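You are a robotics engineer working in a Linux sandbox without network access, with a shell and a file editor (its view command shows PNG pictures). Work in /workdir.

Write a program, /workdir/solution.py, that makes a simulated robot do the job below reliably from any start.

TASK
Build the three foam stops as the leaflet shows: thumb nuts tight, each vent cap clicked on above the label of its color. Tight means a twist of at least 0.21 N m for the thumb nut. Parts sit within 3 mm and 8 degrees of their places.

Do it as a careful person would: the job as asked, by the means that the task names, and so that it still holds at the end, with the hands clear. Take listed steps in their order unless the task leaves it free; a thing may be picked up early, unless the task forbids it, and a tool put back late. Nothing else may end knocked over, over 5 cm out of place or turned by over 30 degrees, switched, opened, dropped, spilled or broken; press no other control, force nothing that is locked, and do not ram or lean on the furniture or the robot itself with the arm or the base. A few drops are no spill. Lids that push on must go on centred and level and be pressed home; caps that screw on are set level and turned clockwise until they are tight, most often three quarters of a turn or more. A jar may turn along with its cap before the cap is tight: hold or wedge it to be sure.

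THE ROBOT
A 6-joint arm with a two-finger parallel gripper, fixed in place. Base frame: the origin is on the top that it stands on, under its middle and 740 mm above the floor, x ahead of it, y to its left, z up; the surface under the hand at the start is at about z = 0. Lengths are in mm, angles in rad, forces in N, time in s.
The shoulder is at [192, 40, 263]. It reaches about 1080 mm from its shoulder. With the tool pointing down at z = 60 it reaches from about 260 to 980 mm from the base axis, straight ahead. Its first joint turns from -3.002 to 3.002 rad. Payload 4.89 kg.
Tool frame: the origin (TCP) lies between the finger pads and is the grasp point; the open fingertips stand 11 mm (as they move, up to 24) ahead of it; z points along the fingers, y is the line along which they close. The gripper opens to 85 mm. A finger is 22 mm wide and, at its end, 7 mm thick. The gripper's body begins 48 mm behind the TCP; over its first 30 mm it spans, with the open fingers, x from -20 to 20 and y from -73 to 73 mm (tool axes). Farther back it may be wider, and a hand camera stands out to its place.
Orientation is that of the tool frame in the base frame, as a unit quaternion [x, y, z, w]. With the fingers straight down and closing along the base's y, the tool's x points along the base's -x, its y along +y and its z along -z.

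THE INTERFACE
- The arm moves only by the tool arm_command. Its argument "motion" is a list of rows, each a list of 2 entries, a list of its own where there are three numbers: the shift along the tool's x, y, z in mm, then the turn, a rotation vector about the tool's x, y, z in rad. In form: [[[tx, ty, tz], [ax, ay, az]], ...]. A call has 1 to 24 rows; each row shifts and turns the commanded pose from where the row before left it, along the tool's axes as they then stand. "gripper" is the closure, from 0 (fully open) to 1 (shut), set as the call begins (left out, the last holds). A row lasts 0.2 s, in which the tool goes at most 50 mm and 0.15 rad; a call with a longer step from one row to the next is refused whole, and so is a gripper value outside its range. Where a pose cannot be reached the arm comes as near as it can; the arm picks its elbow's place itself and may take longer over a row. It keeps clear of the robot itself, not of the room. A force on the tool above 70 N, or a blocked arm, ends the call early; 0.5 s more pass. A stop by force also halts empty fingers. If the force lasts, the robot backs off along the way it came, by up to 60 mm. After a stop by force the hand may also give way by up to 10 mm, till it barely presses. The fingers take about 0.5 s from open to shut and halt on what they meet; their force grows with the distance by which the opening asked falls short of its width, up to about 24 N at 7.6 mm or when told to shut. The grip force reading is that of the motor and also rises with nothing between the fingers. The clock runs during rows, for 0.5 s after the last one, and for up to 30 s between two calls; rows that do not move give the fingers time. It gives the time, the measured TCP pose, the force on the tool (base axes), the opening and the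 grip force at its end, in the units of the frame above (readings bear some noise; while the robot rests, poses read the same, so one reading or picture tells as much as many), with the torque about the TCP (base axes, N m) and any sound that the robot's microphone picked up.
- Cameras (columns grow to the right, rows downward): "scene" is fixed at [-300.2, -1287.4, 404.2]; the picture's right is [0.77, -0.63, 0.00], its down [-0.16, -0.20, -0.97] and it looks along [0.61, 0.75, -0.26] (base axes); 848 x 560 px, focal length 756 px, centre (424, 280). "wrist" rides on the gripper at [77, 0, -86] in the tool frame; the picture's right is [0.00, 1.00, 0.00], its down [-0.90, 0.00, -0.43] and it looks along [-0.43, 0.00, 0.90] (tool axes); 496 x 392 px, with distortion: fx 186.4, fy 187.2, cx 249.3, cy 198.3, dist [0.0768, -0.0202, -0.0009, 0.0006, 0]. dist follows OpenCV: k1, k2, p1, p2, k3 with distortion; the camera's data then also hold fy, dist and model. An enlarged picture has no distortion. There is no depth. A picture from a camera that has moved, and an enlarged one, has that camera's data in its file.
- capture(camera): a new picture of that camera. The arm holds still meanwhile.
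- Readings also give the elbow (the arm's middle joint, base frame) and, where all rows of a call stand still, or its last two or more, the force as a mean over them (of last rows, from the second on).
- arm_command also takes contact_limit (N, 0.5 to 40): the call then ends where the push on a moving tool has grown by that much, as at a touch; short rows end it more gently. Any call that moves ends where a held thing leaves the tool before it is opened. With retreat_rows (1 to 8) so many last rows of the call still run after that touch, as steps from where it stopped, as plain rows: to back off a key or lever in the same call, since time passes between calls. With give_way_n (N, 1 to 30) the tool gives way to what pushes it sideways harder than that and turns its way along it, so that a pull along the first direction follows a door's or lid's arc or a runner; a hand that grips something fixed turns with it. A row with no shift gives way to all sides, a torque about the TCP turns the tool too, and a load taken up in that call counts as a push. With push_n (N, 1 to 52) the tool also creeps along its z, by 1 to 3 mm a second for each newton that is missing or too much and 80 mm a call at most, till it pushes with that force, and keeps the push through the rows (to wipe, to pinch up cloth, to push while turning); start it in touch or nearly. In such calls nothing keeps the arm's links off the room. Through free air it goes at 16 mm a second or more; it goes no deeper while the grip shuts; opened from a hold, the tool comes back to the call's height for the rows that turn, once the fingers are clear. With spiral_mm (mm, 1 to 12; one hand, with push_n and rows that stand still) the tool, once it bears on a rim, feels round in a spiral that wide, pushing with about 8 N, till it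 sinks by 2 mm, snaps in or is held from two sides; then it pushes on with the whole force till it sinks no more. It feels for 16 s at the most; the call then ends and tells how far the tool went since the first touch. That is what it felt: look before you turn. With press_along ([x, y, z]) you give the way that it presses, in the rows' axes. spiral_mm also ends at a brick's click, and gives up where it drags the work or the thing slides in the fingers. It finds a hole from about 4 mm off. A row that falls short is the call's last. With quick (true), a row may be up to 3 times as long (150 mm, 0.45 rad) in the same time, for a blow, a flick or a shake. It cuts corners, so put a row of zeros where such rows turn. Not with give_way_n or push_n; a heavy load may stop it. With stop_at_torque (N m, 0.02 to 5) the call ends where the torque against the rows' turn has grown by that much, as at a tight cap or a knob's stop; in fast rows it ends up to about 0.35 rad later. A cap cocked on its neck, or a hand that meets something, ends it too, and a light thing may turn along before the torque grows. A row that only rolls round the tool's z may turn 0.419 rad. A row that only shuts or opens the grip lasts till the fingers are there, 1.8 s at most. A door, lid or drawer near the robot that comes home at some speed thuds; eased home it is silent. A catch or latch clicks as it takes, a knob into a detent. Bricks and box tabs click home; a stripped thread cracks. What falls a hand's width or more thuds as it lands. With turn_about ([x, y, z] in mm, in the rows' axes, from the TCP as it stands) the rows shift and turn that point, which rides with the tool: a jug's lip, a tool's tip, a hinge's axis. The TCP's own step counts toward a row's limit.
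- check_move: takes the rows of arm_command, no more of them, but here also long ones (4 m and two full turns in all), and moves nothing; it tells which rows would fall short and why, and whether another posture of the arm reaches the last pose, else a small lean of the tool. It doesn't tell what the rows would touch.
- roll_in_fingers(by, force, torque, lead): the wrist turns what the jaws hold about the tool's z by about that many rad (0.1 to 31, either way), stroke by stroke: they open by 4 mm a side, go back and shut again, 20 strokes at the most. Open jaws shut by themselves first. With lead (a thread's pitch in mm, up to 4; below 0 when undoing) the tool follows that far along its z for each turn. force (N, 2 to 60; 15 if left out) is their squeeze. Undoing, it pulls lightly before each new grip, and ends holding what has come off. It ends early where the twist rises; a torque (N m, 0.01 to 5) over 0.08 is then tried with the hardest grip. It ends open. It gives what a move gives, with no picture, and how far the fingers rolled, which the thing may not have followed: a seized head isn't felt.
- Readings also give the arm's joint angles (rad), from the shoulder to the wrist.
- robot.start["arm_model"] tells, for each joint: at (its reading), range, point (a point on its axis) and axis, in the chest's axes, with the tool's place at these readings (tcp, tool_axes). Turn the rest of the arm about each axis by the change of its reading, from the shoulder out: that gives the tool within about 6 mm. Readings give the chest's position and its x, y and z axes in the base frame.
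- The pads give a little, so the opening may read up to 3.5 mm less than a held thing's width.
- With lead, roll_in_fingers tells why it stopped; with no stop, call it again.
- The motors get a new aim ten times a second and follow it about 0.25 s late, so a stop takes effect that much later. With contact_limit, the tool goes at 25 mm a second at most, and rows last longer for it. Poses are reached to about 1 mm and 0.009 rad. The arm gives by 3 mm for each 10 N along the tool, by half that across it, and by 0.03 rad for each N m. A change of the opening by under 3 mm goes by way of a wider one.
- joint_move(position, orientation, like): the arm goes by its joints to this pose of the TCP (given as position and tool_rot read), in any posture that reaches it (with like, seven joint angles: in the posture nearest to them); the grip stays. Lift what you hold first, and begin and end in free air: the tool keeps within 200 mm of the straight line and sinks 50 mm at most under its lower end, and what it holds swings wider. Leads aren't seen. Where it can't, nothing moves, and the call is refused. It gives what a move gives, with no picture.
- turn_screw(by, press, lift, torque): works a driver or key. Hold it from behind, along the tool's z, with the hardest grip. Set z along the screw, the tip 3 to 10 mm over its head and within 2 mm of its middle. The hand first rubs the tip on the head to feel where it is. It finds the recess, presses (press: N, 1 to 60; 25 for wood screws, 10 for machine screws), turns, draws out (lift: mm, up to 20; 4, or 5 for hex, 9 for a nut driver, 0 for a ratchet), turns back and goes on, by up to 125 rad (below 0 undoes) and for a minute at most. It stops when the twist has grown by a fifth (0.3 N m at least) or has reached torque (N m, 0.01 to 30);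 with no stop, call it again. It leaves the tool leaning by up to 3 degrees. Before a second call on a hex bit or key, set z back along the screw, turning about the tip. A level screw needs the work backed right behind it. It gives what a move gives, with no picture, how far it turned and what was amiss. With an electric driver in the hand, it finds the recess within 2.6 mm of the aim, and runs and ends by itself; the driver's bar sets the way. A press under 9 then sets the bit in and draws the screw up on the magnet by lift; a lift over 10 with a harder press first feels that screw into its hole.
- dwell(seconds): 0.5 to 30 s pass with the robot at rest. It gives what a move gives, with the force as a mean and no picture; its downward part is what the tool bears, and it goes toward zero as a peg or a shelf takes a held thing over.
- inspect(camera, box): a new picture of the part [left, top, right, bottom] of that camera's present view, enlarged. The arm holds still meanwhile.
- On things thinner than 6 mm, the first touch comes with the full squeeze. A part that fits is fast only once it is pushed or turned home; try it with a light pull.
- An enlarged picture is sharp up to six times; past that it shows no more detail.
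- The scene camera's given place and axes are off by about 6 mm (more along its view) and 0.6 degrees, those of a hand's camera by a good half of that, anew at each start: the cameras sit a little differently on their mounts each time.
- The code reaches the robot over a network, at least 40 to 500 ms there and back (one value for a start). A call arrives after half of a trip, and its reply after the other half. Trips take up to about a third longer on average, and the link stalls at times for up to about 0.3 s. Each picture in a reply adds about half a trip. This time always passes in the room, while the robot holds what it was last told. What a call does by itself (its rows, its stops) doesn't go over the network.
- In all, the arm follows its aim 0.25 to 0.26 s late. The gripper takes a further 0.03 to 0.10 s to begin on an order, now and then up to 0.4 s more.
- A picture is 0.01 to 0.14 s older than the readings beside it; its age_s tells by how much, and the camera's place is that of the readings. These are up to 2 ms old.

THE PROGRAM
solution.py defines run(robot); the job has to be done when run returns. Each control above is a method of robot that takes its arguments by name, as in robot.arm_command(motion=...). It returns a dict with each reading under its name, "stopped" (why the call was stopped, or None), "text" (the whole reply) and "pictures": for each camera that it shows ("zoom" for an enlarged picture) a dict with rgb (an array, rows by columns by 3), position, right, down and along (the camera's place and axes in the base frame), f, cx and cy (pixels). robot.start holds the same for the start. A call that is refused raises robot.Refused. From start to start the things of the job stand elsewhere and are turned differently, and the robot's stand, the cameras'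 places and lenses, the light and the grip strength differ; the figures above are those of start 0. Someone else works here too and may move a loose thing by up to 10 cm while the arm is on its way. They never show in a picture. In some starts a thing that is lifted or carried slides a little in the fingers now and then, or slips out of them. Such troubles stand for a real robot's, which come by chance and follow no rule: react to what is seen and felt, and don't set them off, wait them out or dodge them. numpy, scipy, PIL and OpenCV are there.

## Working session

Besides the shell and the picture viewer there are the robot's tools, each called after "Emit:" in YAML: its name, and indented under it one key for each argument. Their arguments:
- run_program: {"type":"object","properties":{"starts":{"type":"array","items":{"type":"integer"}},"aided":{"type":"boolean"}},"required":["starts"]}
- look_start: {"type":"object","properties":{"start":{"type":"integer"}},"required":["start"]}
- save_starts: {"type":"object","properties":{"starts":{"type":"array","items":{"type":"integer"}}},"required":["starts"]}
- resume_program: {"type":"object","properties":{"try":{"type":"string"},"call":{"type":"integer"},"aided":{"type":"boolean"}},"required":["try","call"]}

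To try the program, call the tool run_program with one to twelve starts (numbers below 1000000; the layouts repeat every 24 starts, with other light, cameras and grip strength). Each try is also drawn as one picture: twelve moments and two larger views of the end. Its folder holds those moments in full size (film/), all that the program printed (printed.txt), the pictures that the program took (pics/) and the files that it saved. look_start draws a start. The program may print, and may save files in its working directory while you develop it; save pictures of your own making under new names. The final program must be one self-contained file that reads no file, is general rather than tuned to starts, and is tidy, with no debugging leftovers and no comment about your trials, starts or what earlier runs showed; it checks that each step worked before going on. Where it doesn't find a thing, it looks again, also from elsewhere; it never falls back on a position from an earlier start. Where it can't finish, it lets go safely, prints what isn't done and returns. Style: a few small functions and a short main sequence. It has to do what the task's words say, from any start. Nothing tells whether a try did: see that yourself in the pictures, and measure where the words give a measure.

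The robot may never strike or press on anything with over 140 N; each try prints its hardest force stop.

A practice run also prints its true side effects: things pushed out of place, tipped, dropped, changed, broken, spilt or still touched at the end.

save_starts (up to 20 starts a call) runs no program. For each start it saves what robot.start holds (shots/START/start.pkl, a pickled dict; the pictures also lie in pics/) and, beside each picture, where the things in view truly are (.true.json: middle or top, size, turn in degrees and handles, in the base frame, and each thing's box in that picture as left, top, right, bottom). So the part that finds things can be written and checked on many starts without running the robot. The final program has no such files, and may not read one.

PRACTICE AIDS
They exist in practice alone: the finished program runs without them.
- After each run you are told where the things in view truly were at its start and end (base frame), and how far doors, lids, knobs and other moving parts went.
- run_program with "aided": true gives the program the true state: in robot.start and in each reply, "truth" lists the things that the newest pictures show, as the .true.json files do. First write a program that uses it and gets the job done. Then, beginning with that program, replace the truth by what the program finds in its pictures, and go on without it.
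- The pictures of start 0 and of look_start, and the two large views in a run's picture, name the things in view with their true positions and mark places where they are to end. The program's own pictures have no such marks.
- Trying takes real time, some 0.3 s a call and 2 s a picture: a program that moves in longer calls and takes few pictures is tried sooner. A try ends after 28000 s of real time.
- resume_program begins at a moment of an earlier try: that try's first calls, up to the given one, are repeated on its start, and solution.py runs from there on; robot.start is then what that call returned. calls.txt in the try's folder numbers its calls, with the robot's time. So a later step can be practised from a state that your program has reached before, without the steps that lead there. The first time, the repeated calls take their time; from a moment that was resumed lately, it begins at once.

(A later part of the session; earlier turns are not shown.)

```bash
cd /workdir && cat src/30_parts.py src/40_eyes.py src/50_bench.py
```

```text
# ---------------------------------------------------------------- the parts

@dataclass(frozen=True)
class Kind:
    name: str
    shade: str              # what sets it off in a picture
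    profile: tuple          # its corners (radius, height), from the foot up
    seat: float             # its foot over the table, once it is put on
    tips: float             # the fingertips over its foot, as it is held
    lean: float = 0.0       # the best lean of the hand
    rest: float = 0.0       # its foot over the table, as it lies ready

    @property
    def radius(self):
        return max(radius for radius, _ in self.profile)

    @property
    def height(self):
        return self.profile[-1][1]

    @property
    def waist(self):
        """From and to where it is widest, counted from its middle."""
        heights = [height - self.height / 2 for radius, height in self.profile if radius == self.radius]
        return heights[0], heights[-1]

    @property
    def reversible(self):
        return self.profile[0][0] == self.profile[-1][0]


SEAL = Kind("seal", "dark", ((24.8, 0), (25.3, 2.5), (24.8, 5)), 38, -5, 0.5, 15)
FLOAT = Kind("float", "yellow", ((11.5, 0), (14, 2.5), (14, 33.5), (11.5, 36)), 50, 14, 0.5)
TUBE = Kind("sight tube", "glass", ((23, 0), (23, 80)), 43, 60)
HEAD = Kind("head", "metal", ((18, 0), (25.3, 8), (25.3, 22)), 115, 9.5)
NUT = Kind("thumb nut", "brass", ((7.5, 0), (14.2, 3.5), (14.2, 12.5)), 142.6, 2)
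CAPS = {colour: Kind(f"{colour} vent cap", colour, ((9, 0), (9, 14), (6.5, 19)), 156.5, 4) for colour in LABEL_COLOURS}
ACROSS, ANY_WAY = np.array([1, 1, 0, 0, 0, 0]), np.ones(6)


@dataclass(eq=False)
class Part:
    kind: Kind
    middle: np.ndarray      # or an array of places to try
    axis: np.ndarray        # from its foot to its top
    known: bool = False     # whether its posture is sure

    @classmethod
    def standing(cls, kind, foot):
        return cls(kind, foot + kind.height / 2 * UP, UP, True)

    @property
    def foot(self):
        return self.middle - self.kind.height / 2 * self.axis

    @property
    def top(self):
        return 2 * self.middle[2] - self.lowest()

    @property
    def extent(self):
        """How far it spreads from its middle, across the table."""
        return self.kind.radius if abs(self.axis[2]) > 0.9 else np.hypot(self.kind.radius, self.kind.height / 2)

    def lowest(self):
        slant = gap(self.axis, 0)
        return self.foot[2] + min(height * self.axis[2] - radius * slant for radius, height in self.kind.profile)

    def box(self, margin):
        reach = np.array([self.extent + margin] * 2 + [self.middle[2] - self.lowest()])
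        return self.middle + reach * list(product((-1, 1), repeat=3))

    def outline(self, eye):
        """Points on its silhouette, and the outward directions there."""
        eye = (eye - self.middle)[..., None, :]
        aside = unit(np.cross(self.axis, eye) + 1e-9)
        toward = np.cross(aside, self.axis)
        both = self.rims(eye, toward, aside), self.flanks(eye, toward, aside)
        points, outward = (np.concatenate(pair, -2) for pair in zip(*both))
        return self.middle[..., None, :] + points, outward

    def rims(self, eye, toward, aside):
        """The silhouette's ends: in sections through the axis, the corners that a ray from the eye grazes."""
        radii, heights = (np.array(self.kind.profile) - [0, self.kind.height / 2]).T
        corners = np.r_[radii, -radii] + 1j * np.r_[heights, heights]
        turns, hand = np.linspace(-1.44, 1.44, 12).repeat(2)[:, None], (-1) ** np.arange(24)
        out = np.cos(turns) * toward + np.sin(turns) * aside
        seen_from = (out * eye).sum(-1) + 1j * (eye @ self.axis)
        touch = corners[(np.angle(1 - corners / seen_from[..., None]) * hand[:, None]).argmin(-1)]
        normal = (seen_from - touch) / abs(seen_from - touch) * 1j * hand
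        return [c.real[..., None] * out + c.imag[..., None] * self.axis for c in (touch, normal)]

    def flanks(self, eye, toward, aside):
        """The silhouette's two straight sides."""
        kind = self.kind
        levels = np.linspace(*kind.waist, int(kind.height / 12) + 3)[1:-1].repeat(2)[:, None]
        near = np.minimum(kind.radius / (toward * eye).sum(-1, keepdims=True), 1)
        side = near * toward + np.sqrt(1 - near ** 2) * (-1) ** np.arange(len(levels))[:, None] * aside
        return kind.radius * side + levels * self.axis, side


def postures(kind, count):
    """The ways in which such a part can come to rest over the origin; a seal often leans on something."""
    turns = np.arange(count) * 2 * np.pi / count
    if kind == SEAL:
        leaning = [Part(kind, 14 * UP, unit(UP + flat(turn) / 2)) for turn in turns]
        return [Part(kind, z * UP, UP) for z in (2.5, 9, 17.5)] + leaning
    level = [Part(kind, kind.height / 2 * UP, axis) for axis in ([UP] if kind.reversible else [UP, -UP])]
    return level + [Part(kind, kind.radius * UP, flat(turn / 2 if kind.reversible else turn)) for turn in turns]


def likeness(view, part):
    """How well the part shows at each of its places, from 0 to 1; NaN where the view can't tell."""
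    points, outward = part.outline(view.eye)
    middles, image = part.middle[..., None, :], view.shades[part.kind.shade]
    pixel = np.linalg.norm(middles - view.eye, axis=-1) / view.focal[0]
    step = outward * np.maximum(1.1 * pixel, 1.5)[..., None]
    shown = view.shows(points + step)
    steps = np.clip(view.read(image, points - step) - view.read(image, points + step), 0, 1)
    score = (steps * shown).sum(-1) / np.maximum(shown.sum(-1), 0.85 * shown.shape[-1])
    within = (points + middles) / 2
    if part.kind == SEAL:                           # a ring, so lighter within
        score *= np.clip(view.read(image, points - 3 * outward) - view.read(image, within), 0, 1).mean(-1)
    if part.kind == HEAD:                           # grey all over
        score *= np.clip(view.read(view.shades["grey"], within), 0, 1).mean(-1)
    if part.kind == NUT and part.axis[2] > 0.9:     # evenly lit on top, unlike an acorn nut
        top = view.read(view.rgb[..., 0], middles + 6 * UP + 9 * flat(np.arange(8) * np.pi / 4))
        score /= 1 + (6 * top.std(-1) / (top.mean(-1) + 8)) ** 2
    return np.where((shown.mean(-1) > 0.7) & (pixel[..., 0] < 4.2), score, np.nan)


def rating(views, part):
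    """The part's likeness in the few views that show it best."""
    best = -np.sort([-likeness(view, part) for view in views], 0)[:4]
    return np.nansum(best, 0) / (np.isfinite(best).sum(0) * 0.9 + 0.1 * len(best))


def spot_parts(views, model, ground):
    """The parts like this model that show over these places, with their ratings."""
    middles, images = ground + model.middle, [np.float32(view.shades[model.kind.shade]) for view in views]
    images = [image - cv2.blur(image, (71, 71)) for image in images]
    for shift in 22 * flat(np.arange(3) * 2.1) if model.kind == SEAL else [0]:
        shown = [view.shows(middles + shift) for view in views]
        stands_out = [view.read(image, middles + shift) > 0.45 for view, image in zip(views, images)]
        middles = middles[np.sum(np.logical_and(shown, stands_out), 0) > 0.22 * sum(shown)]
    scores, found = rating(views, replace(model, middle=middles)), []
    while len(found) < 6 and scores.max(initial=0) > 0.3:
        near = level_grid(middles[scores.argmax()], 3, 1, middles[scores.argmax(), 2]).reshape(-1, 3)
        fine = rating(views, replace(model, middle=near))
        found.append((fine.max(), replace(model, middle=near[fine > fine.max() - 0.02].mean(0))))
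        scores[gap(middles, found[-1][1].middle) < 1.8 * model.kind.radius] = 0
    return found


def fit_part(views, part, free):
    """Shifts and tilts the part, in the free ones of six ways, till its silhouettes fit; also tells how well."""
    for span in (8, 6, 4, 2.5):
        ways, offsets, count = [], [], 0
        for view in views:
            points, outward = part.outline(view.eye)
            found, clear = find_edges(view, view.shades[part.kind.shade], points, outward, span)
            ways.append(np.hstack([outward, np.cross(points - part.middle, outward) / 25])[clear > 0.3] * free)
            offsets.append(((found - points) * outward).sum(1)[clear > 0.3])
            count += len(points)
        ways, offsets = np.vstack(ways), np.concatenate(offsets)
        fit = least_squares(lambda x: np.r_[ways @ x - offsets, x / 20], np.zeros(6), loss="cauchy", f_scale=span / 5)
        part = replace(part, middle=part.middle + fit.x[:3], axis=Rot.from_rotvec(fit.x[3:] / 25).apply(part.axis))
    return part, np.exp(-fit.fun[:-6] ** 2).sum() / count


def find_posture(views, part, floor):
    """How a part lies that is somewhere near this one, over a floor of that height; also how well that fits."""
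    guesses = [replace(model, middle=model.middle + [*part.middle[:2], floor]) for model in postures(part.kind, 8)]
    fits = [fit_part(views, guess, ANY_WAY) for guess in [part] + guesses]
    close = [fit for fit in fits if quality_of(fit) > max(map(quality_of, fits)) - 0.12]
    part, quality = max(close, key=lambda fit: quality_of(fit) - abs(fit[0].lowest() - floor) / 20)
    if part.kind.reversible and part.axis[2] < 0:
        part.axis = -part.axis
    if part.kind != SEAL and not 0.35 < abs(part.axis[2]) < 0.94:
        part.axis = unit(part.axis * ([1, 1, 0] if abs(part.axis[2]) < 0.5 else UP))
    if part.lowest() < floor + 2.5:
        part.middle = part.middle + (floor - part.lowest()) * UP
    return part, quality


# ---------------------------------------------------------------- looking

LOOKOUTS = (    # the camera's place along and across the plate, its height, its heading from the plate's row, its lean
    (0, -120, 380, 1.6, 0.45), (260, -140, 430, 1.9, 0.45), (400, -100, 430, -1.4, 0.0), (280, 150, 430, 1.4, 0.0),
    (240, 120, 430, 0.3, 0.45), (220, 310, 430, -1.7, 0.45), (0, 190, 380, -2.6, 0.2), (-220, 310, 430, -1.4, 0.45),
    (-320, 180, 430, -2.6, 0.0), (-400, 300, 430, 2.1, 0.0), (-280, 150, 430, 1.7, 0.0), (-260, -140, 430, 1.2, 0.45))


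class Eyes:
    """Takes pictures with the hand camera."""

    def __init__(self, arm):
        self.arm, self.mount = arm, np.zeros(9)
        self.lens = arm.robot.start["pictures"]["wrist"]
        self.held = arm.axes.T @ View(self.lens).axes

    def wide(self):
        return View(self.arm.robot.capture(camera="wrist")["pictures"]["wrist"]).remount(self.mount)

    def close(self, points):
        """An enlarged picture that holds these points."""
        view = View(self.lens)
        view.given = self.arm.tcp + self.arm.axes @ CAMERA, self.arm.axes @ self.held
        pixels = view.remount(self.mount).pixel(points)
        low, high = pixels.min(0), pixels.max(0)
        half = view.size / 2 * np.clip(((high - low + 16) / view.size).max(), 1 / 5, 1)
        middle = np.clip((low + high) / 2, half, view.size - half)
        reply = self.arm.robot.inspect(camera="wrist", box=np.r_[middle - half, middle + half].tolist())
        return View(reply["pictures"]["zoom"]).remount(self.mount)

    def stand(self, eye, heading, lean):
        """Brings the open hand's camera as near to this place and heading as it can; tells whether it could."""
        outward = unit((eye - SHOULDER) * [1, 1, 0])
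        changes = product(range(-400, 301, 25), np.arange(-1.5, 1.6, 0.25))
        for slide, swing in sorted(changes, key=lambda change: abs(change[0]) / 200 + abs(change[1])):
            axes = orientation(heading + swing, lean)
            tcp = eye + slide * outward - axes @ CAMERA
            if gap(tcp, SHOULDER) > 300 and all(self.arm.fits(tcp + shift * outward, axes) for shift in (-25, 25)):
                with suppress(Setback):
                    self.arm.travel(tcp, axes, gripper=0.0)
                    return True
                break
        return False

    def round_about(self, part):
        """Enlarged pictures of the part from several sides."""
        over, views = at_z(part.middle, max(305, part.top + 220)), []
        for heading in bearing_of(part.middle - SHOULDER) + np.array([1.2, np.pi, -1.2]):
            if self.stand(over + 160 * flat(heading), heading, 0.2):
                views.append(self.close(part.box(25)))
        return views


def find_plate(eyes):
    """Finds the plate in the first pictures, and makes sure from above; looks from elsewhere if need be."""
    views = [View(picture) for picture in eyes.arm.robot.start["pictures"].values()]
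    bearing = bearing_of(eyes.arm.tcp - SHOULDER)
    for swing in (0, 0.6, -0.6, 1.2, -1.2):
        if swing:
            eyes.stand(SHOULDER + 450 * flat(bearing + swing) + 220 * UP, bearing + swing + np.pi, 0.0)
            views = [eyes.wide(), View(eyes.arm.robot.capture(camera="scene")["pictures"]["scene"])]
        score, plate = spot_plate(views, SHOULDER, 1000, 7)
        if score > 0.5:
            eyes.stand(plate.point(0, -70, 380), plate.yaw + np.pi / 2, CAMERA_PITCH)
            score, plate = spot_plate([eyes.wide()], plate.middle, 260, 2)
            if score > 0.7:
                return plate
    raise Unfinished("the plate with its three labels was not found")


def tour(eyes, plate, aside=0.0):
    """Takes pictures from all round the plate; with aside, from somewhat other places."""
    for along, across, z, heading, lean in LOOKOUTS:
        if eyes.stand(plate.point(along * (1 + aside), across + 100 * aside, z), plate.yaw + heading + aside, lean):
            yield eyes.wide()


def measure_plate(eyes, plate):
    """Calibrates on the labels during two tours; gives the plate's exact place and the tours' views."""
    rim, wides, closes, tcps = plate.label_edges()[0], [], [], []
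    for view in chain(tour(eyes, plate), tour(eyes, plate, 0.3)):
        wides.append(view)
        if view.shows(rim).mean() > 0.6:
            closes.append(eyes.close(rim))
            tcps.append(eyes.arm.tcp)
    for across in (0, -6, 6) if len(closes) > 3 else ():
        exact, eyes.mount, share = calibrate(closes, tcps, replace(plate, middle=plate.point(0, across, LABEL_Z)))
        if share > 0.6:
            return exact, [view.remount(eyes.mount) for view in wides]
    raise Unfinished("the plate's place could not be measured")


# ---------------------------------------------------------------- what stands where

def shares(views, ground, *shades):
    """For each shade, the share of the views that show it at each place."""
    shown = [view.shows(ground) for view in views]
    for shade in shades:
        votes = sum(seen & (view.read(view.shades[shade], ground) > 0.5) for view, seen in zip(views, shown))
        yield votes / np.maximum(sum(shown), 1)


def table_top(bare):
    """The cells within the outline of the largest stretch of bare table."""
    stretches, count = ndimage.label(ndimage.binary_opening(bare, np.ones((5, 5))))
    if not count:
        raise Unfinished("the table does not show in the pictures")
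    largest = stretches == np.bincount(stretches[stretches > 0]).argmax()
    return cv2.fillConvexPoly(np.zeros(bare.shape, np.uint8), cv2.convexHull(np.argwhere(largest.T)), 1) > 0


def clutter_heights(covered, wood, paper):
    """The seals' rail is low and a leaflet's stand slopes up; all else counts as the taller the wider it is."""
    depth = CELL * ndimage.distance_transform_edt(ndimage.binary_opening(covered, np.ones((3, 3))))
    patches, count = ndimage.label(depth)
    rail, leaflet = (ndimage.mean(share, patches, range(count + 1))[patches] > 0.3 for share in (wood, paper))
    behind = np.maximum.accumulate(ndimage.maximum_filter1d(depth * leaflet, 99, axis=0), axis=1)
    heights = [0, np.where(depth > 20, SEAL.rest, 1), np.minimum(35 + 1.7 * behind, 270)]
    return np.select([depth == 0, rail, leaflet], heights, np.minimum(50 + 1.4 * depth, 240))


def stand_posts():
    x1, x2, y1, y2, top = STAND
    return [[x, y, 15, top] for x in np.linspace(x1, x2 - 15, 12) for y in np.linspace(y1 + 15, y2 - 15, 24)]


def same_place(part, others):
    return any(other.kind == part.kind and gap(part.middle, other.middle) < 15 for other in others)


class Bench:
    """Knows the loose parts, what is built, and all else on the table as upright posts (x, y, radius, top)."""

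    def __init__(self, eyes, plate, views):
        self.eyes, self.arm, self.plate, self.first_views = eyes, eyes.arm, plate, views
        self.built = [[], [], []]       # the kinds on each rod
        self.loose, self.mistaken, self.homes = [], [], []
        self.grip, self.on_rod, self.failed_axes = None, False, []      # of the step under way
        self.survey(views)
        self.homes = list(self.loose)

    def steps(self):
        """The parts in the leaflet's order, with their stations."""
        rounds = [[kind] * 3 for kind in (SEAL, FLOAT, TUBE, HEAD, NUT)] + [[CAPS[c] for c in self.plate.colours]]
        return [(kind, station) for kinds in rounds for station, kind in enumerate(kinds)]

    def missing(self):
        return [(kind, station) for kind, station in self.steps() if kind not in self.built[station]]

    def forget(self, part):
        self.loose = [other for other in self.loose if other is not part]

    def floor(self, places):
        return LABEL_Z * self.plate.covers(places)

    def on_station(self, kind, station, foot):
        """Such a part, upright on this station's rod with its foot at that height."""
        return Part.standing(kind, self.plate.rod(station) + foot * UP)

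    def survey(self, views):
        """Keeps the parts that still show where they were, seeks the rest, and maps all else."""
        along, across = np.mgrid[-640:641:CELL, -320:481:CELL]
        ground = self.plate.point(along[..., None], across[..., None])
        bare, wood, paper = shares(views, ground, "table", "wood", "paper")
        table = table_top(bare > 0)
        self.loose = [part for part in self.loose if part.known and rating(views, part) > 0.35]
        for kind in (TUBE, FLOAT, HEAD, SEAL, *CAPS.values(), NUT):
            self.add_parts(views, kind, ground[table] + self.floor(ground[table])[:, None] * UP)
        self.add_clutter(ground, table & (bare == 0), wood, paper)
        from_edge = CELL * ndimage.distance_transform_edt(np.pad(table, 1))[1:-1, 1:-1]
        handy = (from_edge > 80) & (abs(gap(ground, SHOULDER) - 580) < 180) & (ground[..., 0] > 160)
        self.inland = ground[::8, ::8][handy[::8, ::8]]

    def add_parts(self, views, kind, ground):
        """At first the parts stand ready; later they may lie in any way, but not where something else showed before."""
        first = views is self.first_views
        wanted = sum(other == kind for other, _ in self.missing()) - sum(part.kind == kind for part in self.loose)
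        models = [Part.standing(kind, kind.rest * UP)] if first else postures(kind, 8)
        found = [pair for model in models if wanted for pair in spot_parts(views, model, ground)]
        for score, part in sorted(found, key=lambda pair: same_place(pair[1], self.mistaken) - pair[0]):
            taken = any(gap(part.middle, near.middle) < 0.7 * (kind.radius + near.kind.radius) for near in self.loose)
            new = first or same_place(part, self.homes) or rating(self.first_views, part) < score - 0.2
            if wanted and score > (0.6 if first else 0.45) and new and not taken:
                self.loose.append(part)
                wanted -= 1

    def add_clutter(self, ground, covered, wood, paper):
        """Turns what hides the table into posts, but for the loose parts."""
        plate = self.plate.covers(ground)
        for part in self.loose:
            covered &= (gap(ground, part.middle) > part.extent + 14) | (part.kind == SEAL and part.known)
        tops = np.where(plate, LABEL_Z, clutter_heights(covered & ~plate, wood, paper))
        chosen = (tops > 0) & (~ndimage.binary_erosion(tops > 0) | ((np.indices(tops.shape) % 4).sum(0) == 0))
        posts = np.column_stack([ground[chosen][:, :2], np.full(chosen.sum(), CELL / 2), tops[chosen]])
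        self.fixed = np.vstack([posts, stand_posts()])
        self.arm.tall = self.fixed[self.fixed[:, 3] > 150]

    def station_posts(self, station):
        """The rod, the spigot, the body, the parts on them, and the two hose barbs."""
        rod, shapes = self.plate.rod(station), [(5, ROD_TOP), (19, SPIGOT_TOP), (28, SEAL.seat)]
        shapes += [(kind.radius, kind.seat + kind.height) for kind in self.built[station]]
        barbs = [[*(rod + 40 * flat(self.plate.yaw + turn))[:2], 12, 28] for turn in (1.1, 2.05)]
        return [[*rod[:2], radius, top] for radius, top in shapes] + barbs

    def posts(self, but_part=None, but_station=None):
        parts = [[*part.middle[:2], part.extent, part.top] for part in self.loose if part is not but_part]
        stations = [self.station_posts(station) for station in range(3) if station != but_station]
        return np.vstack([self.fixed, *parts, *stations])

    def free_places(self, kind):
        """Where to set such a part down: a seal on its rail, others near the plate where there is room."""
        if kind == SEAL:
            pegs = [home.foot for home in self.homes if home.kind == SEAL]
            return [peg for peg in pegs if all(gap(peg, part.foot) > 45 for part in self.loose)]
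        posts = self.posts()
        room = (cdist(self.inland[:, :2], posts[:, :2]) - posts[:, 2]).min(1)
        return self.inland[np.argsort(gap(self.inland, self.plate.middle) / 6 - np.minimum(room, 120))[:12:4]]
```

```bash
cd /workdir && cat src/55_plan.py src/60_build.py
```

```text
# ---------------------------------------------------------------- choosing how to hold a part

HEADINGS = np.radians(np.arange(0, 360, 7.5))
FITTING_LEANS = (0.0, 0.15, 0.3, 0.4, 0.5, 0.6, 0.7, 0.8, 0.9)
RIGHTING_LEANS = (0.0, 0.3, -0.3, 0.5, -0.5, -0.6, -0.7, 0.7, 0.85, 0.95, 1.05)


@dataclass(frozen=True)
class Grip:
    kind: Kind
    middle: np.ndarray      # of the part, in the tool's frame
    lean: float             # of the hand, at which the part is upright

    def carry_z(self, axes):
        """The TCP's height at which the part passes over the rods."""
        return CARRY_FOOT + self.kind.height / 2 - (axes @ self.middle)[2]


def usual_grip(kind, lean):
    """The grip on a part that stands ready: by the lower corner of the fingertips."""
    beside_corner = 11 * max(1 - lean / 0.85, 0) * np.cos(lean)
    from_corner = np.array([beside_corner, 0, kind.height / 2 - kind.tips]) @ orientation(0.0, lean)
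    return Grip(kind, np.array([-11, 0, finger_reach(2 * kind.radius)]) + from_corner, lean)


@cache
def low_grip(kind, lean, stances):
    """The surest grip whose fingertips clear the floor at each stance (the hand's lean, the middle's height)."""
    x, back = np.mgrid[-20:21, -30:20:0.5].reshape(2, -1)
    line = np.linspace(*kind.waist, 40)[:, None]
    on_pad = (abs(x + line * np.sin(lean)) < 10) & (abs(back + line * np.cos(lean) - 11) < 10.5)
    worth = np.minimum(on_pad.mean(0) * (np.ptp(line) + 4), 14) - np.hypot(x, back - 6) / 10
    for tilt, height in stances:
        worth[height - 11 * abs(np.sin(tilt)) - x * np.sin(tilt) - back * np.cos(tilt) < 1] = -np.inf
    best = worth.argmax()
    if worth[best] > 2.5:
        return Grip(kind, np.array([x[best], 0, finger_reach(2 * kind.radius) - back[best]]), lean)


def shortfall(grip):
    """How far over its seat a part must be let go, lest the hand meet the rod's tip."""
    points = (hand_points(2 * grip.kind.radius) - grip.middle) @ orientation(0.0, grip.lean).T
    over_rod = points[gap(points, 0) < 7.5][:, 2].min(initial=ROD_TOP) + grip.kind.height / 2
    return max(ROD_TOP + 2 - grip.kind.seat - over_rod, 0)


def awkwardness(grip, tcp, axes, posts, near):
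    """The cost of a pose: for the arm's strain, and for little room round its links or round the hand."""
    low = posture(tcp, axes)
    if not (low and posture(at_z(tcp, max(CARRY_Z, grip.carry_z(axes))), axes)):
        return np.inf
    (strain, balls), hand = low, hand_points(2 * grip.kind.radius + GAPE)
    points = tcp + hand @ axes.T
    low_points = points[points[:, 2] < near[:, 3].max(initial=0) + 20]
    by_hand = min(clearance(low_points, 0, near), points[hand[:, 2] < -45, 2].min())
    by_links = min(clearance(balls[:, :3], balls[:, 3], posts[posts[:, 3] > 20]), (balls[:, 2] - balls[:, 3]).min())
    if min(by_hand, by_links) < -5:
        return np.inf
    return strain + max(12 - by_hand, 0) ** 2 / 6 + max(30 - by_links, 0) ** 2 / 20


def best_axes(bench, grip, middle, lean, posts, headings=HEADINGS):
    """The least awkward of these headings for holding the part at this place: its cost, and the tool's axes."""
    near, best = posts[gap(posts[:, :3], middle) - posts[:, 2] < 220], (np.inf, None)
    for heading in headings:
        axes = orientation(heading, lean)
        cost = awkwardness(grip, middle - axes @ grip.middle, axes, posts, near)
        cost += 20 * sum(np.linalg.norm(turn_between(axes, other)) < 0.25 for other in bench.failed_axes)
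        best = min(best, (cost, axes), key=cost_of)
    return best


def plan_fitting(bench, parts, station):
    """The easiest of these parts, the grip on it, and the tool's axes for picking it up and for putting it on."""
    kind, best = parts[0].kind, (HOPELESS, None)
    seat = bench.on_station(kind, station, kind.seat)
    for lean in sorted(FITTING_LEANS, key=lambda lean: abs(lean - kind.lean)):
        grip = usual_grip(kind, lean)
        cost = 10 * abs(lean - kind.lean) + shortfall(grip) * (1.0 if kind == SEAL else 0.1)
        if cost < best[0]:
            put_cost, put_axes = best_axes(bench, grip, seat.middle, lean, bench.posts(but_station=station))
            for part in parts:
                pick_cost, pick_axes = best_axes(bench, grip, part.middle, lean, bench.posts(but_part=part))
                best = min(best, (cost + pick_cost + put_cost, (part, grip, pick_axes, put_axes)), key=cost_of)
    return best[1]


def resting_height(kind, tilt):
    return kind.height / 2 if abs(np.cos(tilt)) > 0.7 else kind.radius


def plan_resting(bench, grip, lean):
    """Where and how to set the held part down with the hand at this lean: the cost, the tool's axes, its middle."""
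    posts, best = bench.posts(), (np.inf, None, None)
    for place in bench.free_places(grip.kind):
        middle = place + resting_height(grip.kind, grip.lean - lean) * UP
        best = min(best, (*best_axes(bench, grip, middle, lean, posts, HEADINGS[::2]), middle), key=cost_of)
    return best


def righting_grips(part, heading, lean):
    """Grips on a fallen part with this hand, each with the lean for setting it down and the tilt that is then left."""
    kind, along = part.kind, part.axis @ orientation(heading, lean)
    upright = np.arctan2(along[0], -along[2])
    upright = wrap(2 * upright) / 2 if kind.reversible else upright
    for tilt in [0] if kind == SEAL else np.pi / 2 * np.array([0, 1, -1, 2]):
        down = wrap(upright - tilt)
        stances = (lean, part.middle[2] - part.lowest()), (down, resting_height(kind, tilt) + kind.rest)
        grip = -0.75 < down < 1.1 and low_grip(kind, upright, stances)
        if grip:
            yield grip, down, tilt


def plan_righting(bench, part):
    """The grip on a fallen part, the tool's axes for picking it up, and the lean at which to set it down.

    It is set down upright if that can be done in one go; else on its side, or at least where there is more room.
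    """
    posts, toward, picks, best = bench.posts(but_part=part), bearing_of(part.axis), [], (HOPELESS, None)
    choices = [HEADINGS] if abs(part.axis[2]) > 0.996 else [[toward], [toward + np.pi]]
    for headings, lean in product(choices, RIGHTING_LEANS):
        for grip, down, tilt in righting_grips(part, headings[0], lean):
            cost, axes = best_axes(bench, grip, part.middle, lean, posts, headings)
            picks.append((cost + 20 * abs(tilt) + 3 * (lean ** 2 + down ** 2), grip, axes, down))
    for cost, grip, axes, down in sorted(picks, key=cost_of):
        if cost < best[0]:
            best = min(best, (cost + plan_resting(bench, grip, down)[0], (grip, axes, down)), key=cost_of)
    return best[1]


# ---------------------------------------------------------------- handling a part

def holding(bench):
    return bench.grip is not None and -4 < bench.arm.opening - 2 * bench.grip.kind.radius < 2


def hover_height(bench, part, goal, axes):
    """How far over its goal the open hand is still clear of the part and of all that stands near."""
    hand, posts = goal + hand_points(2 * part.kind.radius + GAPE) @ axes.T, bench.posts(but_part=part)
    near, height = posts[gap(posts[:, :3], goal) - posts[:, 2] < 220], part.top + 15 - hand[:, 2].min()
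    while clearance(hand + height * UP, 0, near) < 8:
        height += 10
    return height


def pick(bench, part, grip, axes):
    """Grips the part, after a last close look if it stands ready."""
    arm, goal = bench.arm, part.middle - axes @ grip.middle
    hover = hover_height(bench, part, goal, axes) * UP
    arm.travel(goal + hover + 25 * UP, axes, gripper=closure(2 * part.kind.radius + GAPE))
    bench.forget(part)
    if part.known:
        part, quality = fit_part([bench.eyes.close(part.box(12))], part, ACROSS)
        if quality < 0.5:
            raise Setback("it is not where it was")
        goal = part.middle - axes @ grip.middle
    arm.line(goal + hover, axes)
    if arm.feel(goal, axes, 6):
        arm.settle(goal, axes)
    if arm.tcp[2] > goal[2] + 4:
        raise Setback("the fingers met something beside it")
    arm.grip(0)
    bench.grip = replace(grip, middle=(part.middle - arm.tcp) @ axes * [1, 0, 1])
    if not holding(bench):
        raise Setback("the fingers missed it")


def carry(bench, middle, axes):
    """Brings the held part's middle to this place, passing over the rods."""
    arm, grip = bench.arm, bench.grip
    goal = middle - axes @ grip.middle
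    arm.travel(goal, axes, height=max(grip.carry_z(axes), grip.carry_z(arm.axes)))
    if not holding(bench):
        raise Setback("it slipped out of the fingers")
    return goal


def let_go(bench):
    """Opens the fingers a little and lifts the hand clear."""
    arm, bench.grip = bench.arm, None
    arm.grip(arm.opening + 12)
    arm.lift(CARRY_Z)


def set_down(bench, lean):
    """Sets the held part down on a free place, with the hand at this lean."""
    grip = bench.grip
    _, axes, middle = plan_resting(bench, grip, lean)
    if axes is None:
        raise Setback("there is no room to set it down")
    goal = carry(bench, middle + 30 * UP, axes)
    if bench.arm.line(goal - 18 * UP, axes, contact_limit=4):
        bench.arm.follow([(goal - depth * UP, axes) for depth in range(20, 35)], contact_limit=3)
    let_go(bench)
    bench.loose.append(Part(grip.kind, middle, axes @ orientation(0.0, grip.lean)[2]))


def sink(bench, goal, axes, slack):
    """Lowers the tool to about the goal; where the held part bears on something before, feels round for the hole."""
    arm = bench.arm
    for spiral in (4, 7, None):
        arm.feel(at_z(arm.aim, goal[2]), axes, 12)
        if not holding(bench):
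            raise Setback("it slipped out of the fingers")
        if arm.tcp[2] < goal[2] + slack:
            return
        if spiral and arm.push(10, spiral_mm=spiral):
            arm.line(at_z(goal, arm.tcp[2] + 3), axes)
    raise Setback("it did not go all the way on")


def put_on(bench, station, axes):
    """Carries the held part to its rod, lowers it till it bears on its seat, and lets it go."""
    arm, kind = bench.arm, bench.grip.kind
    over = carry(bench, bench.on_station(kind, station, ROD_TOP + 6).middle, axes)
    arm.settle(over, axes)
    base, seat = over - (ROD_TOP + 6) * UP, kind.seat + max(shortfall(bench.grip), -kind.tips)
    if kind in (SEAL, TUBE) and seat < SPIGOT_TOP:
        sink(bench, base + (SPIGOT_TOP + 5) * UP, axes, 8)
        arm.settle(base + (SPIGOT_TOP + 5) * UP, axes)
    sink(bench, base + (seat - 2) * UP, axes, 5.5)
    if kind in CAPS.values():
        arm.push(15)
    let_go(bench)


def widest_stroke(arm, tcp):
    """The tool's axes at the start of the widest turn that it can make here, pointing down, and that turn."""
    headings = wrist_and_azimuth(tcp, orientation(0.0, 0.0))[1] + np.pi + np.arange(2.6, -2.7, -0.2)
    stretches, _ = ndimage.label([arm.fits(tcp, orientation(heading, 0.0)) for heading in headings])
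    lengths = np.bincount(stretches, minlength=2)[1:]
    if lengths.max() < 5:
        raise Unfinished("the hand has no room to turn a thumb nut")
    headings = headings[stretches == lengths.argmax() + 1]
    return orientation(headings[0], 0.0), np.ptp(headings)


def twist_home(arm, stroke):
    """Twists in ever longer jerks, which slipping fingers pass on best; gives the most that the wrist felt."""
    jerks, felt = 0.1 * 1.25 ** np.arange(11), 0.0
    for jerk in jerks[np.cumsum(jerks) < stroke]:
        if felt < FIRM:
            arm.roll(jerk)
            felt = max(felt, arm.reply["wrist_torque"][2])
    return felt


def tighten(bench, station):
    """Runs the nut down stroke by stroke, and twists it till it was felt firm once or tight twice."""
    arm, goal = bench.arm, bench.plate.rod(station) + (NUT_TIPS + finger_reach(2 * NUT.radius)) * UP
    axes, stroke = widest_stroke(arm, goal)
    arm.travel(goal + 30 * UP, axes, gripper=closure(2 * NUT.radius + 12))
    start, down, proofs = arm.reply["joint angles"][-1], False, 0
    for _ in range(int(50 / stroke) + 8):
        if not (arm.feel(goal, axes, 8) and arm.settle(goal, axes)):
            raise Setback("the fingers met something beside it")
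        arm.grip(0)
        if abs(arm.opening - 2 * NUT.radius) > 4:
            raise Setback("the fingers missed it")
        if down:
            felt = twist_home(arm, stroke)
            down, proofs = felt > TIGHT / 2, proofs + (felt > TIGHT) + (felt >= FIRM)
        else:
            down = not arm.roll(stroke, lead=THREAD, stop_at_torque=TIGHT / 2)
        if proofs >= 2:
            return let_go(bench)
        arm.grip(2 * NUT.radius + 12)
        arm.roll(start - arm.reply["joint angles"][-1])
    raise Setback("it did not come tight")


def click(bench, station, kind):
    """Presses a cap home with the shut fingertips."""
    arm, grip = bench.arm, Grip(kind, np.array([0, 0, finger_reach(0) + kind.height / 2]), 0.0)
    cap = bench.on_station(kind, station, kind.seat)
    axes = best_axes(bench, grip, cap.middle, 0.0, bench.posts(but_station=station))[1]
    if axes is None:
        raise Unfinished("the hand can't get over a vent cap")
    goal = cap.middle - axes @ grip.middle
    arm.travel(goal + 15 * UP, axes, gripper=1.0)
    if not arm.line(goal - 4 * UP, axes, contact_limit=5):
        arm.push(25)
    arm.line(goal + 25 * UP, axes)
    if not arm.snapped:
        raise Setback("it did not click")


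# ---------------------------------------------------------------- the steps

def examine(bench, part):
    """Takes a close look at a part whose posture is in doubt, and stands it up if need be."""
    kind, views = part.kind, bench.eyes.round_about(part)
    bench.forget(part)
    seen, quality = find_posture(views, part, bench.floor(part.middle)) if views else (None, 0)
    if quality < 0.45:
        return bench.mistaken.append(part)
    bench.loose.append(seen)
    seen.known = seen.axis[2] > 0.99 and (kind != SEAL or abs(seen.foot[2] - SEAL.rest) < 3)
    if seen.known:
        seen.axis = UP
    else:
        right(bench, seen)


def right(bench, part):
    """Picks up a part that has fallen or is hemmed in, and sets it down better."""
    plan = plan_righting(bench, part)
    if plan is None:
        raise Unfinished(f"a {part.kind.name} lies where the hand can't get at it")
    grip, axes, lean = plan
    part.known = False
    pick(bench, part, grip, axes)
    set_down(bench, lean)


def fit(bench, kind, station):
    """Takes such a part, standing it up first if it has fallen, and puts it on."""
    for _ in range(8):
        parts = sorted((part for part in bench.loose if part.kind == kind), key=lambda part: part.known)
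        if not parts:
            raise Setback("none was found")
        plan = parts[0].known and plan_fitting(bench, parts, station)
        if plan:
            part, grip, pick_axes, put_axes = plan
            pick(bench, part, grip, pick_axes)
            return put_on(bench, station, put_axes)
        (right if parts[0].known else examine)(bench, parts[0])
    raise Setback("it would not stand up")


def look_at_rod(bench, kind, station):
    """Such a part as it shows on this rod, on its seat or hanging above; None if none does."""
    seat = bench.on_station(kind, station, kind.seat)
    views = bench.eyes.round_about(seat)
    guesses = [replace(seat, middle=seat.middle + rise * UP) for rise in (0, 6, 12)]
    for size, way in product((0.5, 1), flat(HEADINGS[::6])) if kind == SEAL else ():
        guesses.append(Part(kind, seat.middle + size * (11 * UP + 15 * way), unit(UP + size * way / 2)))
    seen, quality = max((fit_part(views, guess, ANY_WAY) for guess in guesses if views), key=quality_of, default=(0, 0))
    if quality > 0.45 and gap(seen.middle, seat.middle) < 22 and seen.middle[2] > seat.middle[2] - 8:
        return seen


def square_up(bench, kind, station):
    """Shuts the fingers about the rod from two sides, so that a part that hangs there drops onto its seat."""
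    arm, grip = bench.arm, usual_grip(kind, kind.lean * 1.4)
    middle, posts = bench.on_station(kind, station, kind.seat).middle, bench.posts(but_station=station)
    for diagonal in bench.plate.yaw + np.radians([45, -45]):
        axes = best_axes(bench, grip, middle, grip.lean, posts, diagonal + np.radians([-15, 0, 15, 165, 180, 195]))[1]
        if axes is not None:
            goal = middle - axes @ grip.middle
            arm.travel(at_z(goal, CARRY_Z), axes, gripper=0.0)
            if arm.feel(goal, axes, 6):
                arm.grip(0)
            let_go(bench)


def check_seat(bench, kind, station):
    """Tells whether such a part shows on this rod; if it hangs above its seat, sees to that."""
    seen = look_at_rod(bench, kind, station)
    if seen and seen.middle[2] > kind.seat + kind.height / 2 + 3:
        bench.on_rod = True
        square_up(bench, kind, station)
        raise Setback("it hung above its seat")
    return bool(seen)


def recover(bench, kind, station):
    """Frees the hand after a setback, and finds out whether the part is on its rod all the same."""
    arm, grip = bench.arm, bench.grip
    middle = arm.tcp + arm.axes @ grip.middle if grip else arm.tcp
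    at_rod, foot = gap(middle, bench.plate.rod(station)) < 30, middle[2] - kind.height / 2
    threaded = bool(grip) and at_rod and foot < ROD_TOP - 3
    if holding(bench) and not (threaded and foot < kind.seat + 20):
        return set_down(bench, np.clip(grip.lean, -0.7, 1.05))
    let_go(bench)
    if at_rod:
        bench.on_rod = check_seat(bench, kind, station) or threaded


def attempt_step(bench, kind, station, attempt):
    """Does what is left of the step; after a setback, first finds out how things stand."""
    if attempt:
        recover(bench, kind, station)
    if attempt and not bench.on_rod:
        bench.survey(list(tour(bench.eyes, bench.plate, 0.15 * (attempt % 4 - 1))))
    if not bench.on_rod:
        fit(bench, kind, station)
        bench.on_rod = True
        if kind == SEAL:    # it can tip in the fingers unfelt
            check_seat(bench, kind, station)
    if kind == NUT:
        tighten(bench, station)
    if kind in CAPS.values() and not bench.arm.snapped:
        click(bench, station, kind)


def do_step(bench, kind, station):
    """Puts one part on, and makes it fast if it is a nut or a cap."""
    bench.arm.snapped, bench.on_rod, bench.failed_axes = False, False, []
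    for attempt in range(ATTEMPTS):
        try:
            attempt_step(bench, kind, station, attempt)
            return bench.built[station].append(kind)
        except Setback as setback:
            print(f"{kind.name}, foam stop {station + 1}: {setback}")
            bench.failed_axes.append(bench.arm.axes)
    raise Unfinished(f"a {kind.name} could not be put on")


def withdraw(bench):
    """Lowers whatever is held till it rests, lets it go, and lifts the hand clear."""
    arm = bench.arm
    if holding(bench):
        with suppress(Setback):
            arm.feel(at_z(arm.aim, 0), arm.aim_axes, 4)
    with suppress(Setback):
        let_go(bench)
        arm.lift(300)


def run(robot):
    eyes, bench = Eyes(Arm(robot)), None
    try:
        bench = Bench(eyes, *measure_plate(eyes, find_plate(eyes)))
        for kind, station in bench.steps():
            do_step(bench, kind, station)
        print("The three foam stops are built.")
    except (Unfinished, robot.Refused) as reason:
        left = [f"{kind.name} on foam stop {station + 1}" for kind, station in bench.missing()] if bench else ["all"]
        print(f"Stopped: {reason}. Not done: {', '.join(left)}.")
    if bench:
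        withdraw(bench)
```

```bash
cd /workdir && cat dev/trace.py dev/hook.py dev/dig.sh dev/slips.py dev/t_all.py dev/b.py dev/ed.py; ls runs
```

```text
def near(part,far=60):
    c=[t for t in SPY.truth if t['name']==_N.get(part.kind.name,part.kind.name)]
    if not c: return '-'
    t=min(c,key=lambda t:np.linalg.norm(np.array(t['centre'])-part.middle)); d=np.array(t['centre'])-part.middle
    return f"true-est {np.round(d,1)} tilt {t['tilt']}" if np.linalg.norm(d)<far else '-'
def hl(a): return np.degrees(heading_and_lean(a)).round()
B=[None]
after(None,'calibrate',lambda r,*a:(log('plate',r[0].middle,np.degrees(r[0].yaw),r[1],r[2]),keep('cal',middle=r[0].middle,yaw=r[0].yaw,colours=r[0].colours,mount=r[1])))
def _sv(r,b,v):
    B[0]=b; log('survey',len(v),'views',len(b.loose),'of',len(b.missing()),[(p.kind.name,p.middle.round().tolist(),p.axis.round(1).tolist()) for p in b.loose if not p.known])
    keep('survey',fixed=b.fixed,n=len(v))
after(Bench,'survey',_sv)
after(None,'plan_fitting',lambda r,b,ps,s:log('==',ps[0].kind.name,s,*([r[0].middle,hl(r[2]),hl(r[3]),'short',float(shortfall(r[1]))] if r else ['NOTE no plan'])))
after(None,'plan_righting',lambda r,b,p:log('   NOTE right',p.kind.name,p.middle,p.axis*10,*([r[0].middle,'upright at',float(np.degrees(r[0].lean)),hl(r[1]),'down',float(np.degrees(r[2]))] if r else ['no plan'])))
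after(None,'find_posture',lambda r,v,p,f:(log('   NOTE posture',p.kind.name,len(v),r[0].middle,r[0].axis*10,float(r[1]),near(r[0])),keep('posture',kind=p.kind.name,middle=p.middle,axis=p.axis,n=len(v))))
def _fp(r,v,p,f):
    LASTQ.append(r)
    if f is ACROSS: log('   fit',r[0].middle-p.middle,float(r[1]),near(r[0])); keep('fit',kind=p.kind.name,middle=p.middle)
after(None,'fit_part',_fp)
after(None,'pick',lambda r,b,p,g,a:log('   held',b.grip.middle-g.middle,'opening',b.arm.opening))
after(None,'sink',lambda r,b,g,a,s:log('   sink over',float(b.arm.tcp[2]-g[2]),'in hand',near(Part(b.grip.kind,b.arm.tcp+b.arm.axes@b.grip.middle,UP))))
after(Arm,'push',lambda r,arm,*a,**k:log('   push',a,k,arm.tcp))
def nutyaw(arm):
    t=[t['yaw'] for t in SPY.truth if t['name']=='thumb nut' and gap(np.array(t['centre']),arm.tcp)<5 and t['centre'][2]>130]
    return t[0] if t else np.nan
Y0=[0]
def past(arm): return float(np.degrees(wrap(np.radians(Y0[0]-nutyaw(arm)))))
def _ws(r,arm,tcp): Y0[0]=nutyaw(arm); log('   stroke',float(r[1]))
after(None,'widest_stroke',_ws)
def _th(r,arm,s):
    log('   TWIST',float(r),'past',past(arm),'gf',arm.reply['grasp_force'])
    if STRIP and not STRIPPED and arm.reply['grasp_force']>40 and r>FIRM and np.isfinite(past(arm)):
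        STRIPPED.append(1)
        for i in range(STRIP): arm.roll(0.41); log('   TWIST strip',arm.reply['wrist_torque'][2],past(arm))
STRIPPED=[]
after(None,'twist_home',_th)
_lg=let_go
def let_go(b):
    if b.grip: 
        p=Part(b.grip.kind,b.arm.tcp+b.arm.axes@b.grip.middle,UP); n=near(p)
        if p.middle[2]<60 and min(gap(p.middle,b.plate.rod(s)) for s in range(3))>20: log('   NOTE letting go',n)
    _lg(b)
after(None,'set_down',lambda r,b,l:log('   NOTE set down',b.loose[-1].middle,b.loose[-1].axis*10))
LASTQ=[]
def _la(r,b,k,s):
    seat=Part.standing(k,b.plate.rod(s)+k.seat*UP); q=max(LASTQ[-(19 if k==SEAL else 3):],key=lambda x:x[1])
    log('   NOTE look_at_rod',k.name,bool(r),q[0].middle-seat.middle,float(q[1]),near(seat,40)); keep('rod',kind=k.name,station=s)
after(None,'look_at_rod',_la)
after(None,'square_up',lambda r,b,k,s:log('   NOTE squared up'))
after(None,'click',lambda r,*a:log('   NOTE clicked'))
for _n in ('put_on','tighten','fit','carry','recover','check_seat'): after(None,_n,lambda *a:None)
# injected troubles: DROPS={key: {(kind name, station): (share of route, extra lean) or slide mm or 'look'}}
_put=put_on
def put_on(bench,station,axes):
    kind=bench.grip.kind
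    d=DROPS.get(KEY[0],{}).pop((kind.name.split()[-1],station),None)
    if isinstance(d,tuple):
        arm=bench.arm; goal=bench.plate.rod(station)+230*UP
        poses=route((arm.aim,arm.aim_axes),(goal,axes),230,False); n=max(1,int(len(poses)*d[0]))
        arm.follow(poses[:n]); h,l=heading_and_lean(arm.aim_axes); a=orientation(h,l+d[1])
        if d[1] and arm.fits(arm.aim,a): arm.line(arm.aim,a)
        arm.grip(85); arm.grip(0); log('   NOTE injected drop',kind.name,arm.tcp); raise Setback('injected drop')
    if isinstance(d,int):
        log('   NOTE injected slide',kind.name,d); bench.grip=replace(bench.grip,middle=bench.grip.middle+d*UP@axes)
    if isinstance(d,float):
        log('   NOTE injected side slide',kind.name,d); bench.grip=replace(bench.grip,middle=bench.grip.middle+d*flat(heading_and_lean(axes)[0])@axes)
    if d in ('rod','hang'):
        arm=bench.arm; over=carry(bench,Part.standing(kind,bench.plate.rod(station)+(ROD_TOP+6)*UP).middle,axes)
        if d=='hang': arm.line(over-75*UP+[0,0,0],contact_limit=8); over=arm.aim+([5,6,0] if kind==SEAL else [2,2,0])
        arm.line(over+[1.5,1,0]); arm.grip(85); arm.grip(0); log('   NOTE injected drop on rod',kind.name); raise Setback('injected drop')
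    _put(bench,station,axes)
    if d=='look':
        look_at_rod(bench,kind,station)
        if station==0: look_at_rod(bench,kind,1)
KEY=[None]
_run=spied(run)
def run(robot):
    KEY[0]=next((k for k in DROPS if 'truth' in robot.start and abs(robot.start['truth'][0]['centre'][0]-k)<2.5),None)
    _run(robot)

import pickle, time, traceback
_PLAIN=('hardest press','stops so far','mean force','clock','position','tool_rot','ft_force','wrist_torque','opening','grasp_force','joint','elbow','chest','picture','zoom','wrist:','scene:','truth')
class Spy:
    """dev: logs every call"""
    def __init__(s,robot): s.r=robot; s.start=robot.start; s.Refused=robot.Refused; s.L=[('start',{},robot.start)]; s.out=[]; s.clock=0; s.truth=[]; s.notes=[]
    def __getattr__(s,name):
        def call(**kw):
            r=getattr(s.r,name)(**kw); s.L.append((name,kw,r)); s.clock=r.get('clock',s.clock) or s.clock
            s.truth=r.get('truth') or s.truth
            if name not in ('capture','inspect'):
                odd=[l[:150] for l in r['text'].splitlines() if not l.startswith(_PLAIN)]
                if odd: log('   !',name,'|'.join(odd),np.array(r.get('ft_force',0)))
            return r
        return call
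    def save(s):
        pickle.dump(s.L,open('log.pkl','wb')); pickle.dump(s.notes,open('notes.pkl','wb')); open('out.txt','w').write('\n'.join(s.out)+'\n')
SPY=None
def log(*a):
    np.set_printoptions(precision=1,suppress=True,linewidth=250)
    SPY.out.append(f'[{len(SPY.L)-1} {SPY.clock:.0f}s] '+' '.join(f'{x:.2f}' if isinstance(x,float) else str(x) for x in a))
def keep(tag,**kw): SPY.notes.append((tag,len(SPY.L)-1,kw))
def spied(main):
    def run(robot):
        global SPY; SPY=Spy(robot)
        try: main(SPY)
        except Exception: log(traceback.format_exc()); print('CRASH')
        finally: SPY.save()
    return run
def after(owner,name,fn):
    ns=globals() if owner is None else None
    old=ns[name] if ns else getattr(owner,name)
    def new(*a,**k):
        try: r=old(*a,**k)
        except Exception as e:
            if type(e).__name__ in ('Setback','Unfinished') and not hasattr(e,'logged'): e.logged=1; log('   SETBACK',name,e)
            raise
        fn(r,*a,**k); return r
    if ns: ns[name]=new
    else: setattr(owner,name,new)
_N={'seal':'chamber seal','head':'chamber head'}
def true_near(kind,foot):
    c=[t for t in SPY.truth if t['name']==_N.get(kind.name,kind.name)]
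    if not c: return '-'
    t=min(c,key=lambda t:np.linalg.norm(np.array(t['centre'])-foot-kind.height/2*UP))
    d=np.array(t['centre'])-foot-kind.height/2*UP
    return f"true-est {np.round(d,1)} tilt {t['tilt']}" if np.linalg.norm(d)<130 else '-'
#!/bin/bash
# digest of a run's trace
grep -e SETBACK -e survey -e '!' -e Trace -e Error -e NOTE -e TWIST /workdir/runs/$1/out.txt | sed 's/hardest press of[^|]*|\?//' | grep -v -e '! arm_command *\[' -e 'arm_command mean force: [^|]*$' -e 'changed by as much' -e 'heard: snap' -e "torque grew" -e 'joints allow' -e '! arm_command \(mean[^|]*|\)\?stops so far' | sed 's/out of reach, approached as far as the arm can: row [0-9]* //; s/mean force: [^|]*|//; s/; the commanded pose.*//; s/arm_command //; s/  */ /g' | cut -c1-150
import sys; sys.path.insert(0,'dev')
from load import *
import os
for f in sorted(glob.glob('runs/0*/log.pkl')):
    run=f.split('/')[1]
    if run<(sys.argv[1] if len(sys.argv)>1 else '009') or not os.path.exists(f'runs/{run}/out.txt') or 'left the tool' not in open(f'runs/{run}/out.txt').read(): continue
    L=logof(run)
    try: plate,_=calof(run)
    except Exception: plate=None
    for i,(n,k,r) in enumerate(L):
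        if 'left the tool' in (r.get('stopped') or ''):
            j=max(j for j in range(i) if L[j][1].get('gripper')==1.0); g=L[j][2]
            if 'truth' not in g: continue
            T0=[L[q][2]['truth'] for q in range(j,0,-1) if L[q][2].get('truth')][0]
            a=int(np.argmin([np.linalg.norm(np.array(t['centre'])-g['position']) for t in T0])); name=T0[a]['name']
            T1=[L[q][2]['truth'] for q in range(i+3,min(i+30,len(L))) if L[q][2].get('truth')][-1]
            new=[t for t in T1 if t['name']==name and not any(np.linalg.norm(np.array(t['centre'])-u['centre'])<3 for u in T0 if u is not T0[a])]
            hl=lambda r:np.degrees(heading_and_lean(Rot.from_quat(r['tool_rot']).as_matrix())).round()
            loc=lambda c:np.round([(np.array(c)-plate.middle)@flat(plate.yaw+t) for t in (0,np.pi/2)]) if plate else np.round(c[:2])
            print(run,name[-6:],'op',g['opening'],'gf',round(g['grasp_force']),r['stopped'][11:17],'/',len(k['motion']),'dt %.1f'%(r['clock']-g['clock']),loc(g['position']),hl(g),'->',loc(r['position']),round(r['position'][2]),hl(r),'lands',[(loc(t['centre']),t['centre'][2],t['tilt']) for t in new][:1])
import sys; sys.path.insert(0,'dev')
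from b import *
for run in sys.argv[1:]:
    b,W=bench_of(run); arm=Arm.__new__(Arm); arm.tall=b.arm.tall; out=[]; n=len(b.loose); bad=0
    for kind,st in b.steps():
        parts=[p for p in b.loose if p.kind==kind]
        r=plan_fitting(b,parts,st) if parts else None
        if not r: out.append(f'{kind.name[:3]}:NONE'); b.forget(parts[0]) if parts else 0; b.built[st].append(kind); continue
        p,g,a1,a2=r; l=heading_and_lean(a1)[1]
        c=best_axes(b,g,p.middle,l,b.posts(but_part=p))[0]+best_axes(b,g,b.on_station(kind,st,kind.seat).middle,l,b.posts(but_station=st))[0]
        s=(p.middle-a1@g.middle,a1); e=(b.on_station(kind,st,172).middle-a2@g.middle,a2)
        unfit=min(sum(not arm.fits(*q) for q in route(s,e,max(g.carry_z(a1),g.carry_z(a2))+rise,d)[:-1]) for rise,d in product((0,60,110),(False,True)))
        if c>8 or unfit: out.append(f'{kind.name[:3]}:{c:.0f}/{unfit}')
        b.forget(p); b.built[st].append(kind)
    print(run,n,*out,flush=True)
import sys; sys.path.insert(0,'dev')
from load import *
class A: pass
def bench_of(run):
    plate,W=first_tour(run); e=A(); e.arm=A(); return Bench(e,plate,W),W
if __name__=='__main__':
    b,W=bench_of('016_start2'); print([(p.kind.name,p.middle.round().tolist()) for p in b.loose if p.kind not in (FLOAT,SEAL,NUT)])
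    g,t=ground_of(b.plate,W)
    for k in (HEAD,TUBE,*CAPS.values()): print(k.name,[(round(float(s),2),p.middle.round().tolist()) for s,p in spot_parts(W,Part.standing(k,0*UP),g[t])])
    L=logof('016_start7'); i1=[i for t,i,k in notes('016_start7') if t=='cal'][0]
    sp=[r for n,k,r in L[:i1] if n=='capture'][0]; v=View(sp['pictures']['wrist'])
    s,p=spot_plate([View(x) for x in L[0][2]['pictures'].values()],SHOULDER,1000,7); print(s,p)
    print(spot_plate([v],p.middle,260,2), calof('016_start7')[0]); cv2.imwrite('dev/m1.png',cv2.resize(v.rgb[...,::-1],None,fx=1.6,fy=1.6))
def sub(p,*pairs):
    p='/workdir/src/'+p; s=open(p).read()
    for a,b in pairs:
        assert s.count(a)==1,(p,a,s.count(a))
        s=s.replace(a,b)
    open(p,'w').write(s)
def between(p,a,b):
    s=open('/workdir/src/'+p).read(); i=s.index(a); return s[i:s.index(b,i)]
001_start0
003_start0
004_start0
005_start0
006_start0
007_start0
008_start0
008_start10
008_start6
008_start7
009_start0
009_start1
009_start2
009_start6
009_start7
009_start9
010_start0
010_start2
010_start3
010_start4
010_start5
010_start8
011_start1
011_start10
011_start3
011_start4
011_start5
011_start8
012_start10
012_start3
012_start5
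013_start10
014_start10
014_start5
015_start10
015_start4
016_start0
016_start11
016_start2
016_start6
016_start7
016_start9
017_start0
017_start10
017_start2
017_start3
017_start4
017_start5
018_start24
018_start25
018_start27
018_start28
018_start29
018_start31
018_start32
018_start34
019_start26
019_start30
019_start48
019_start52
019_start53
019_start57
```

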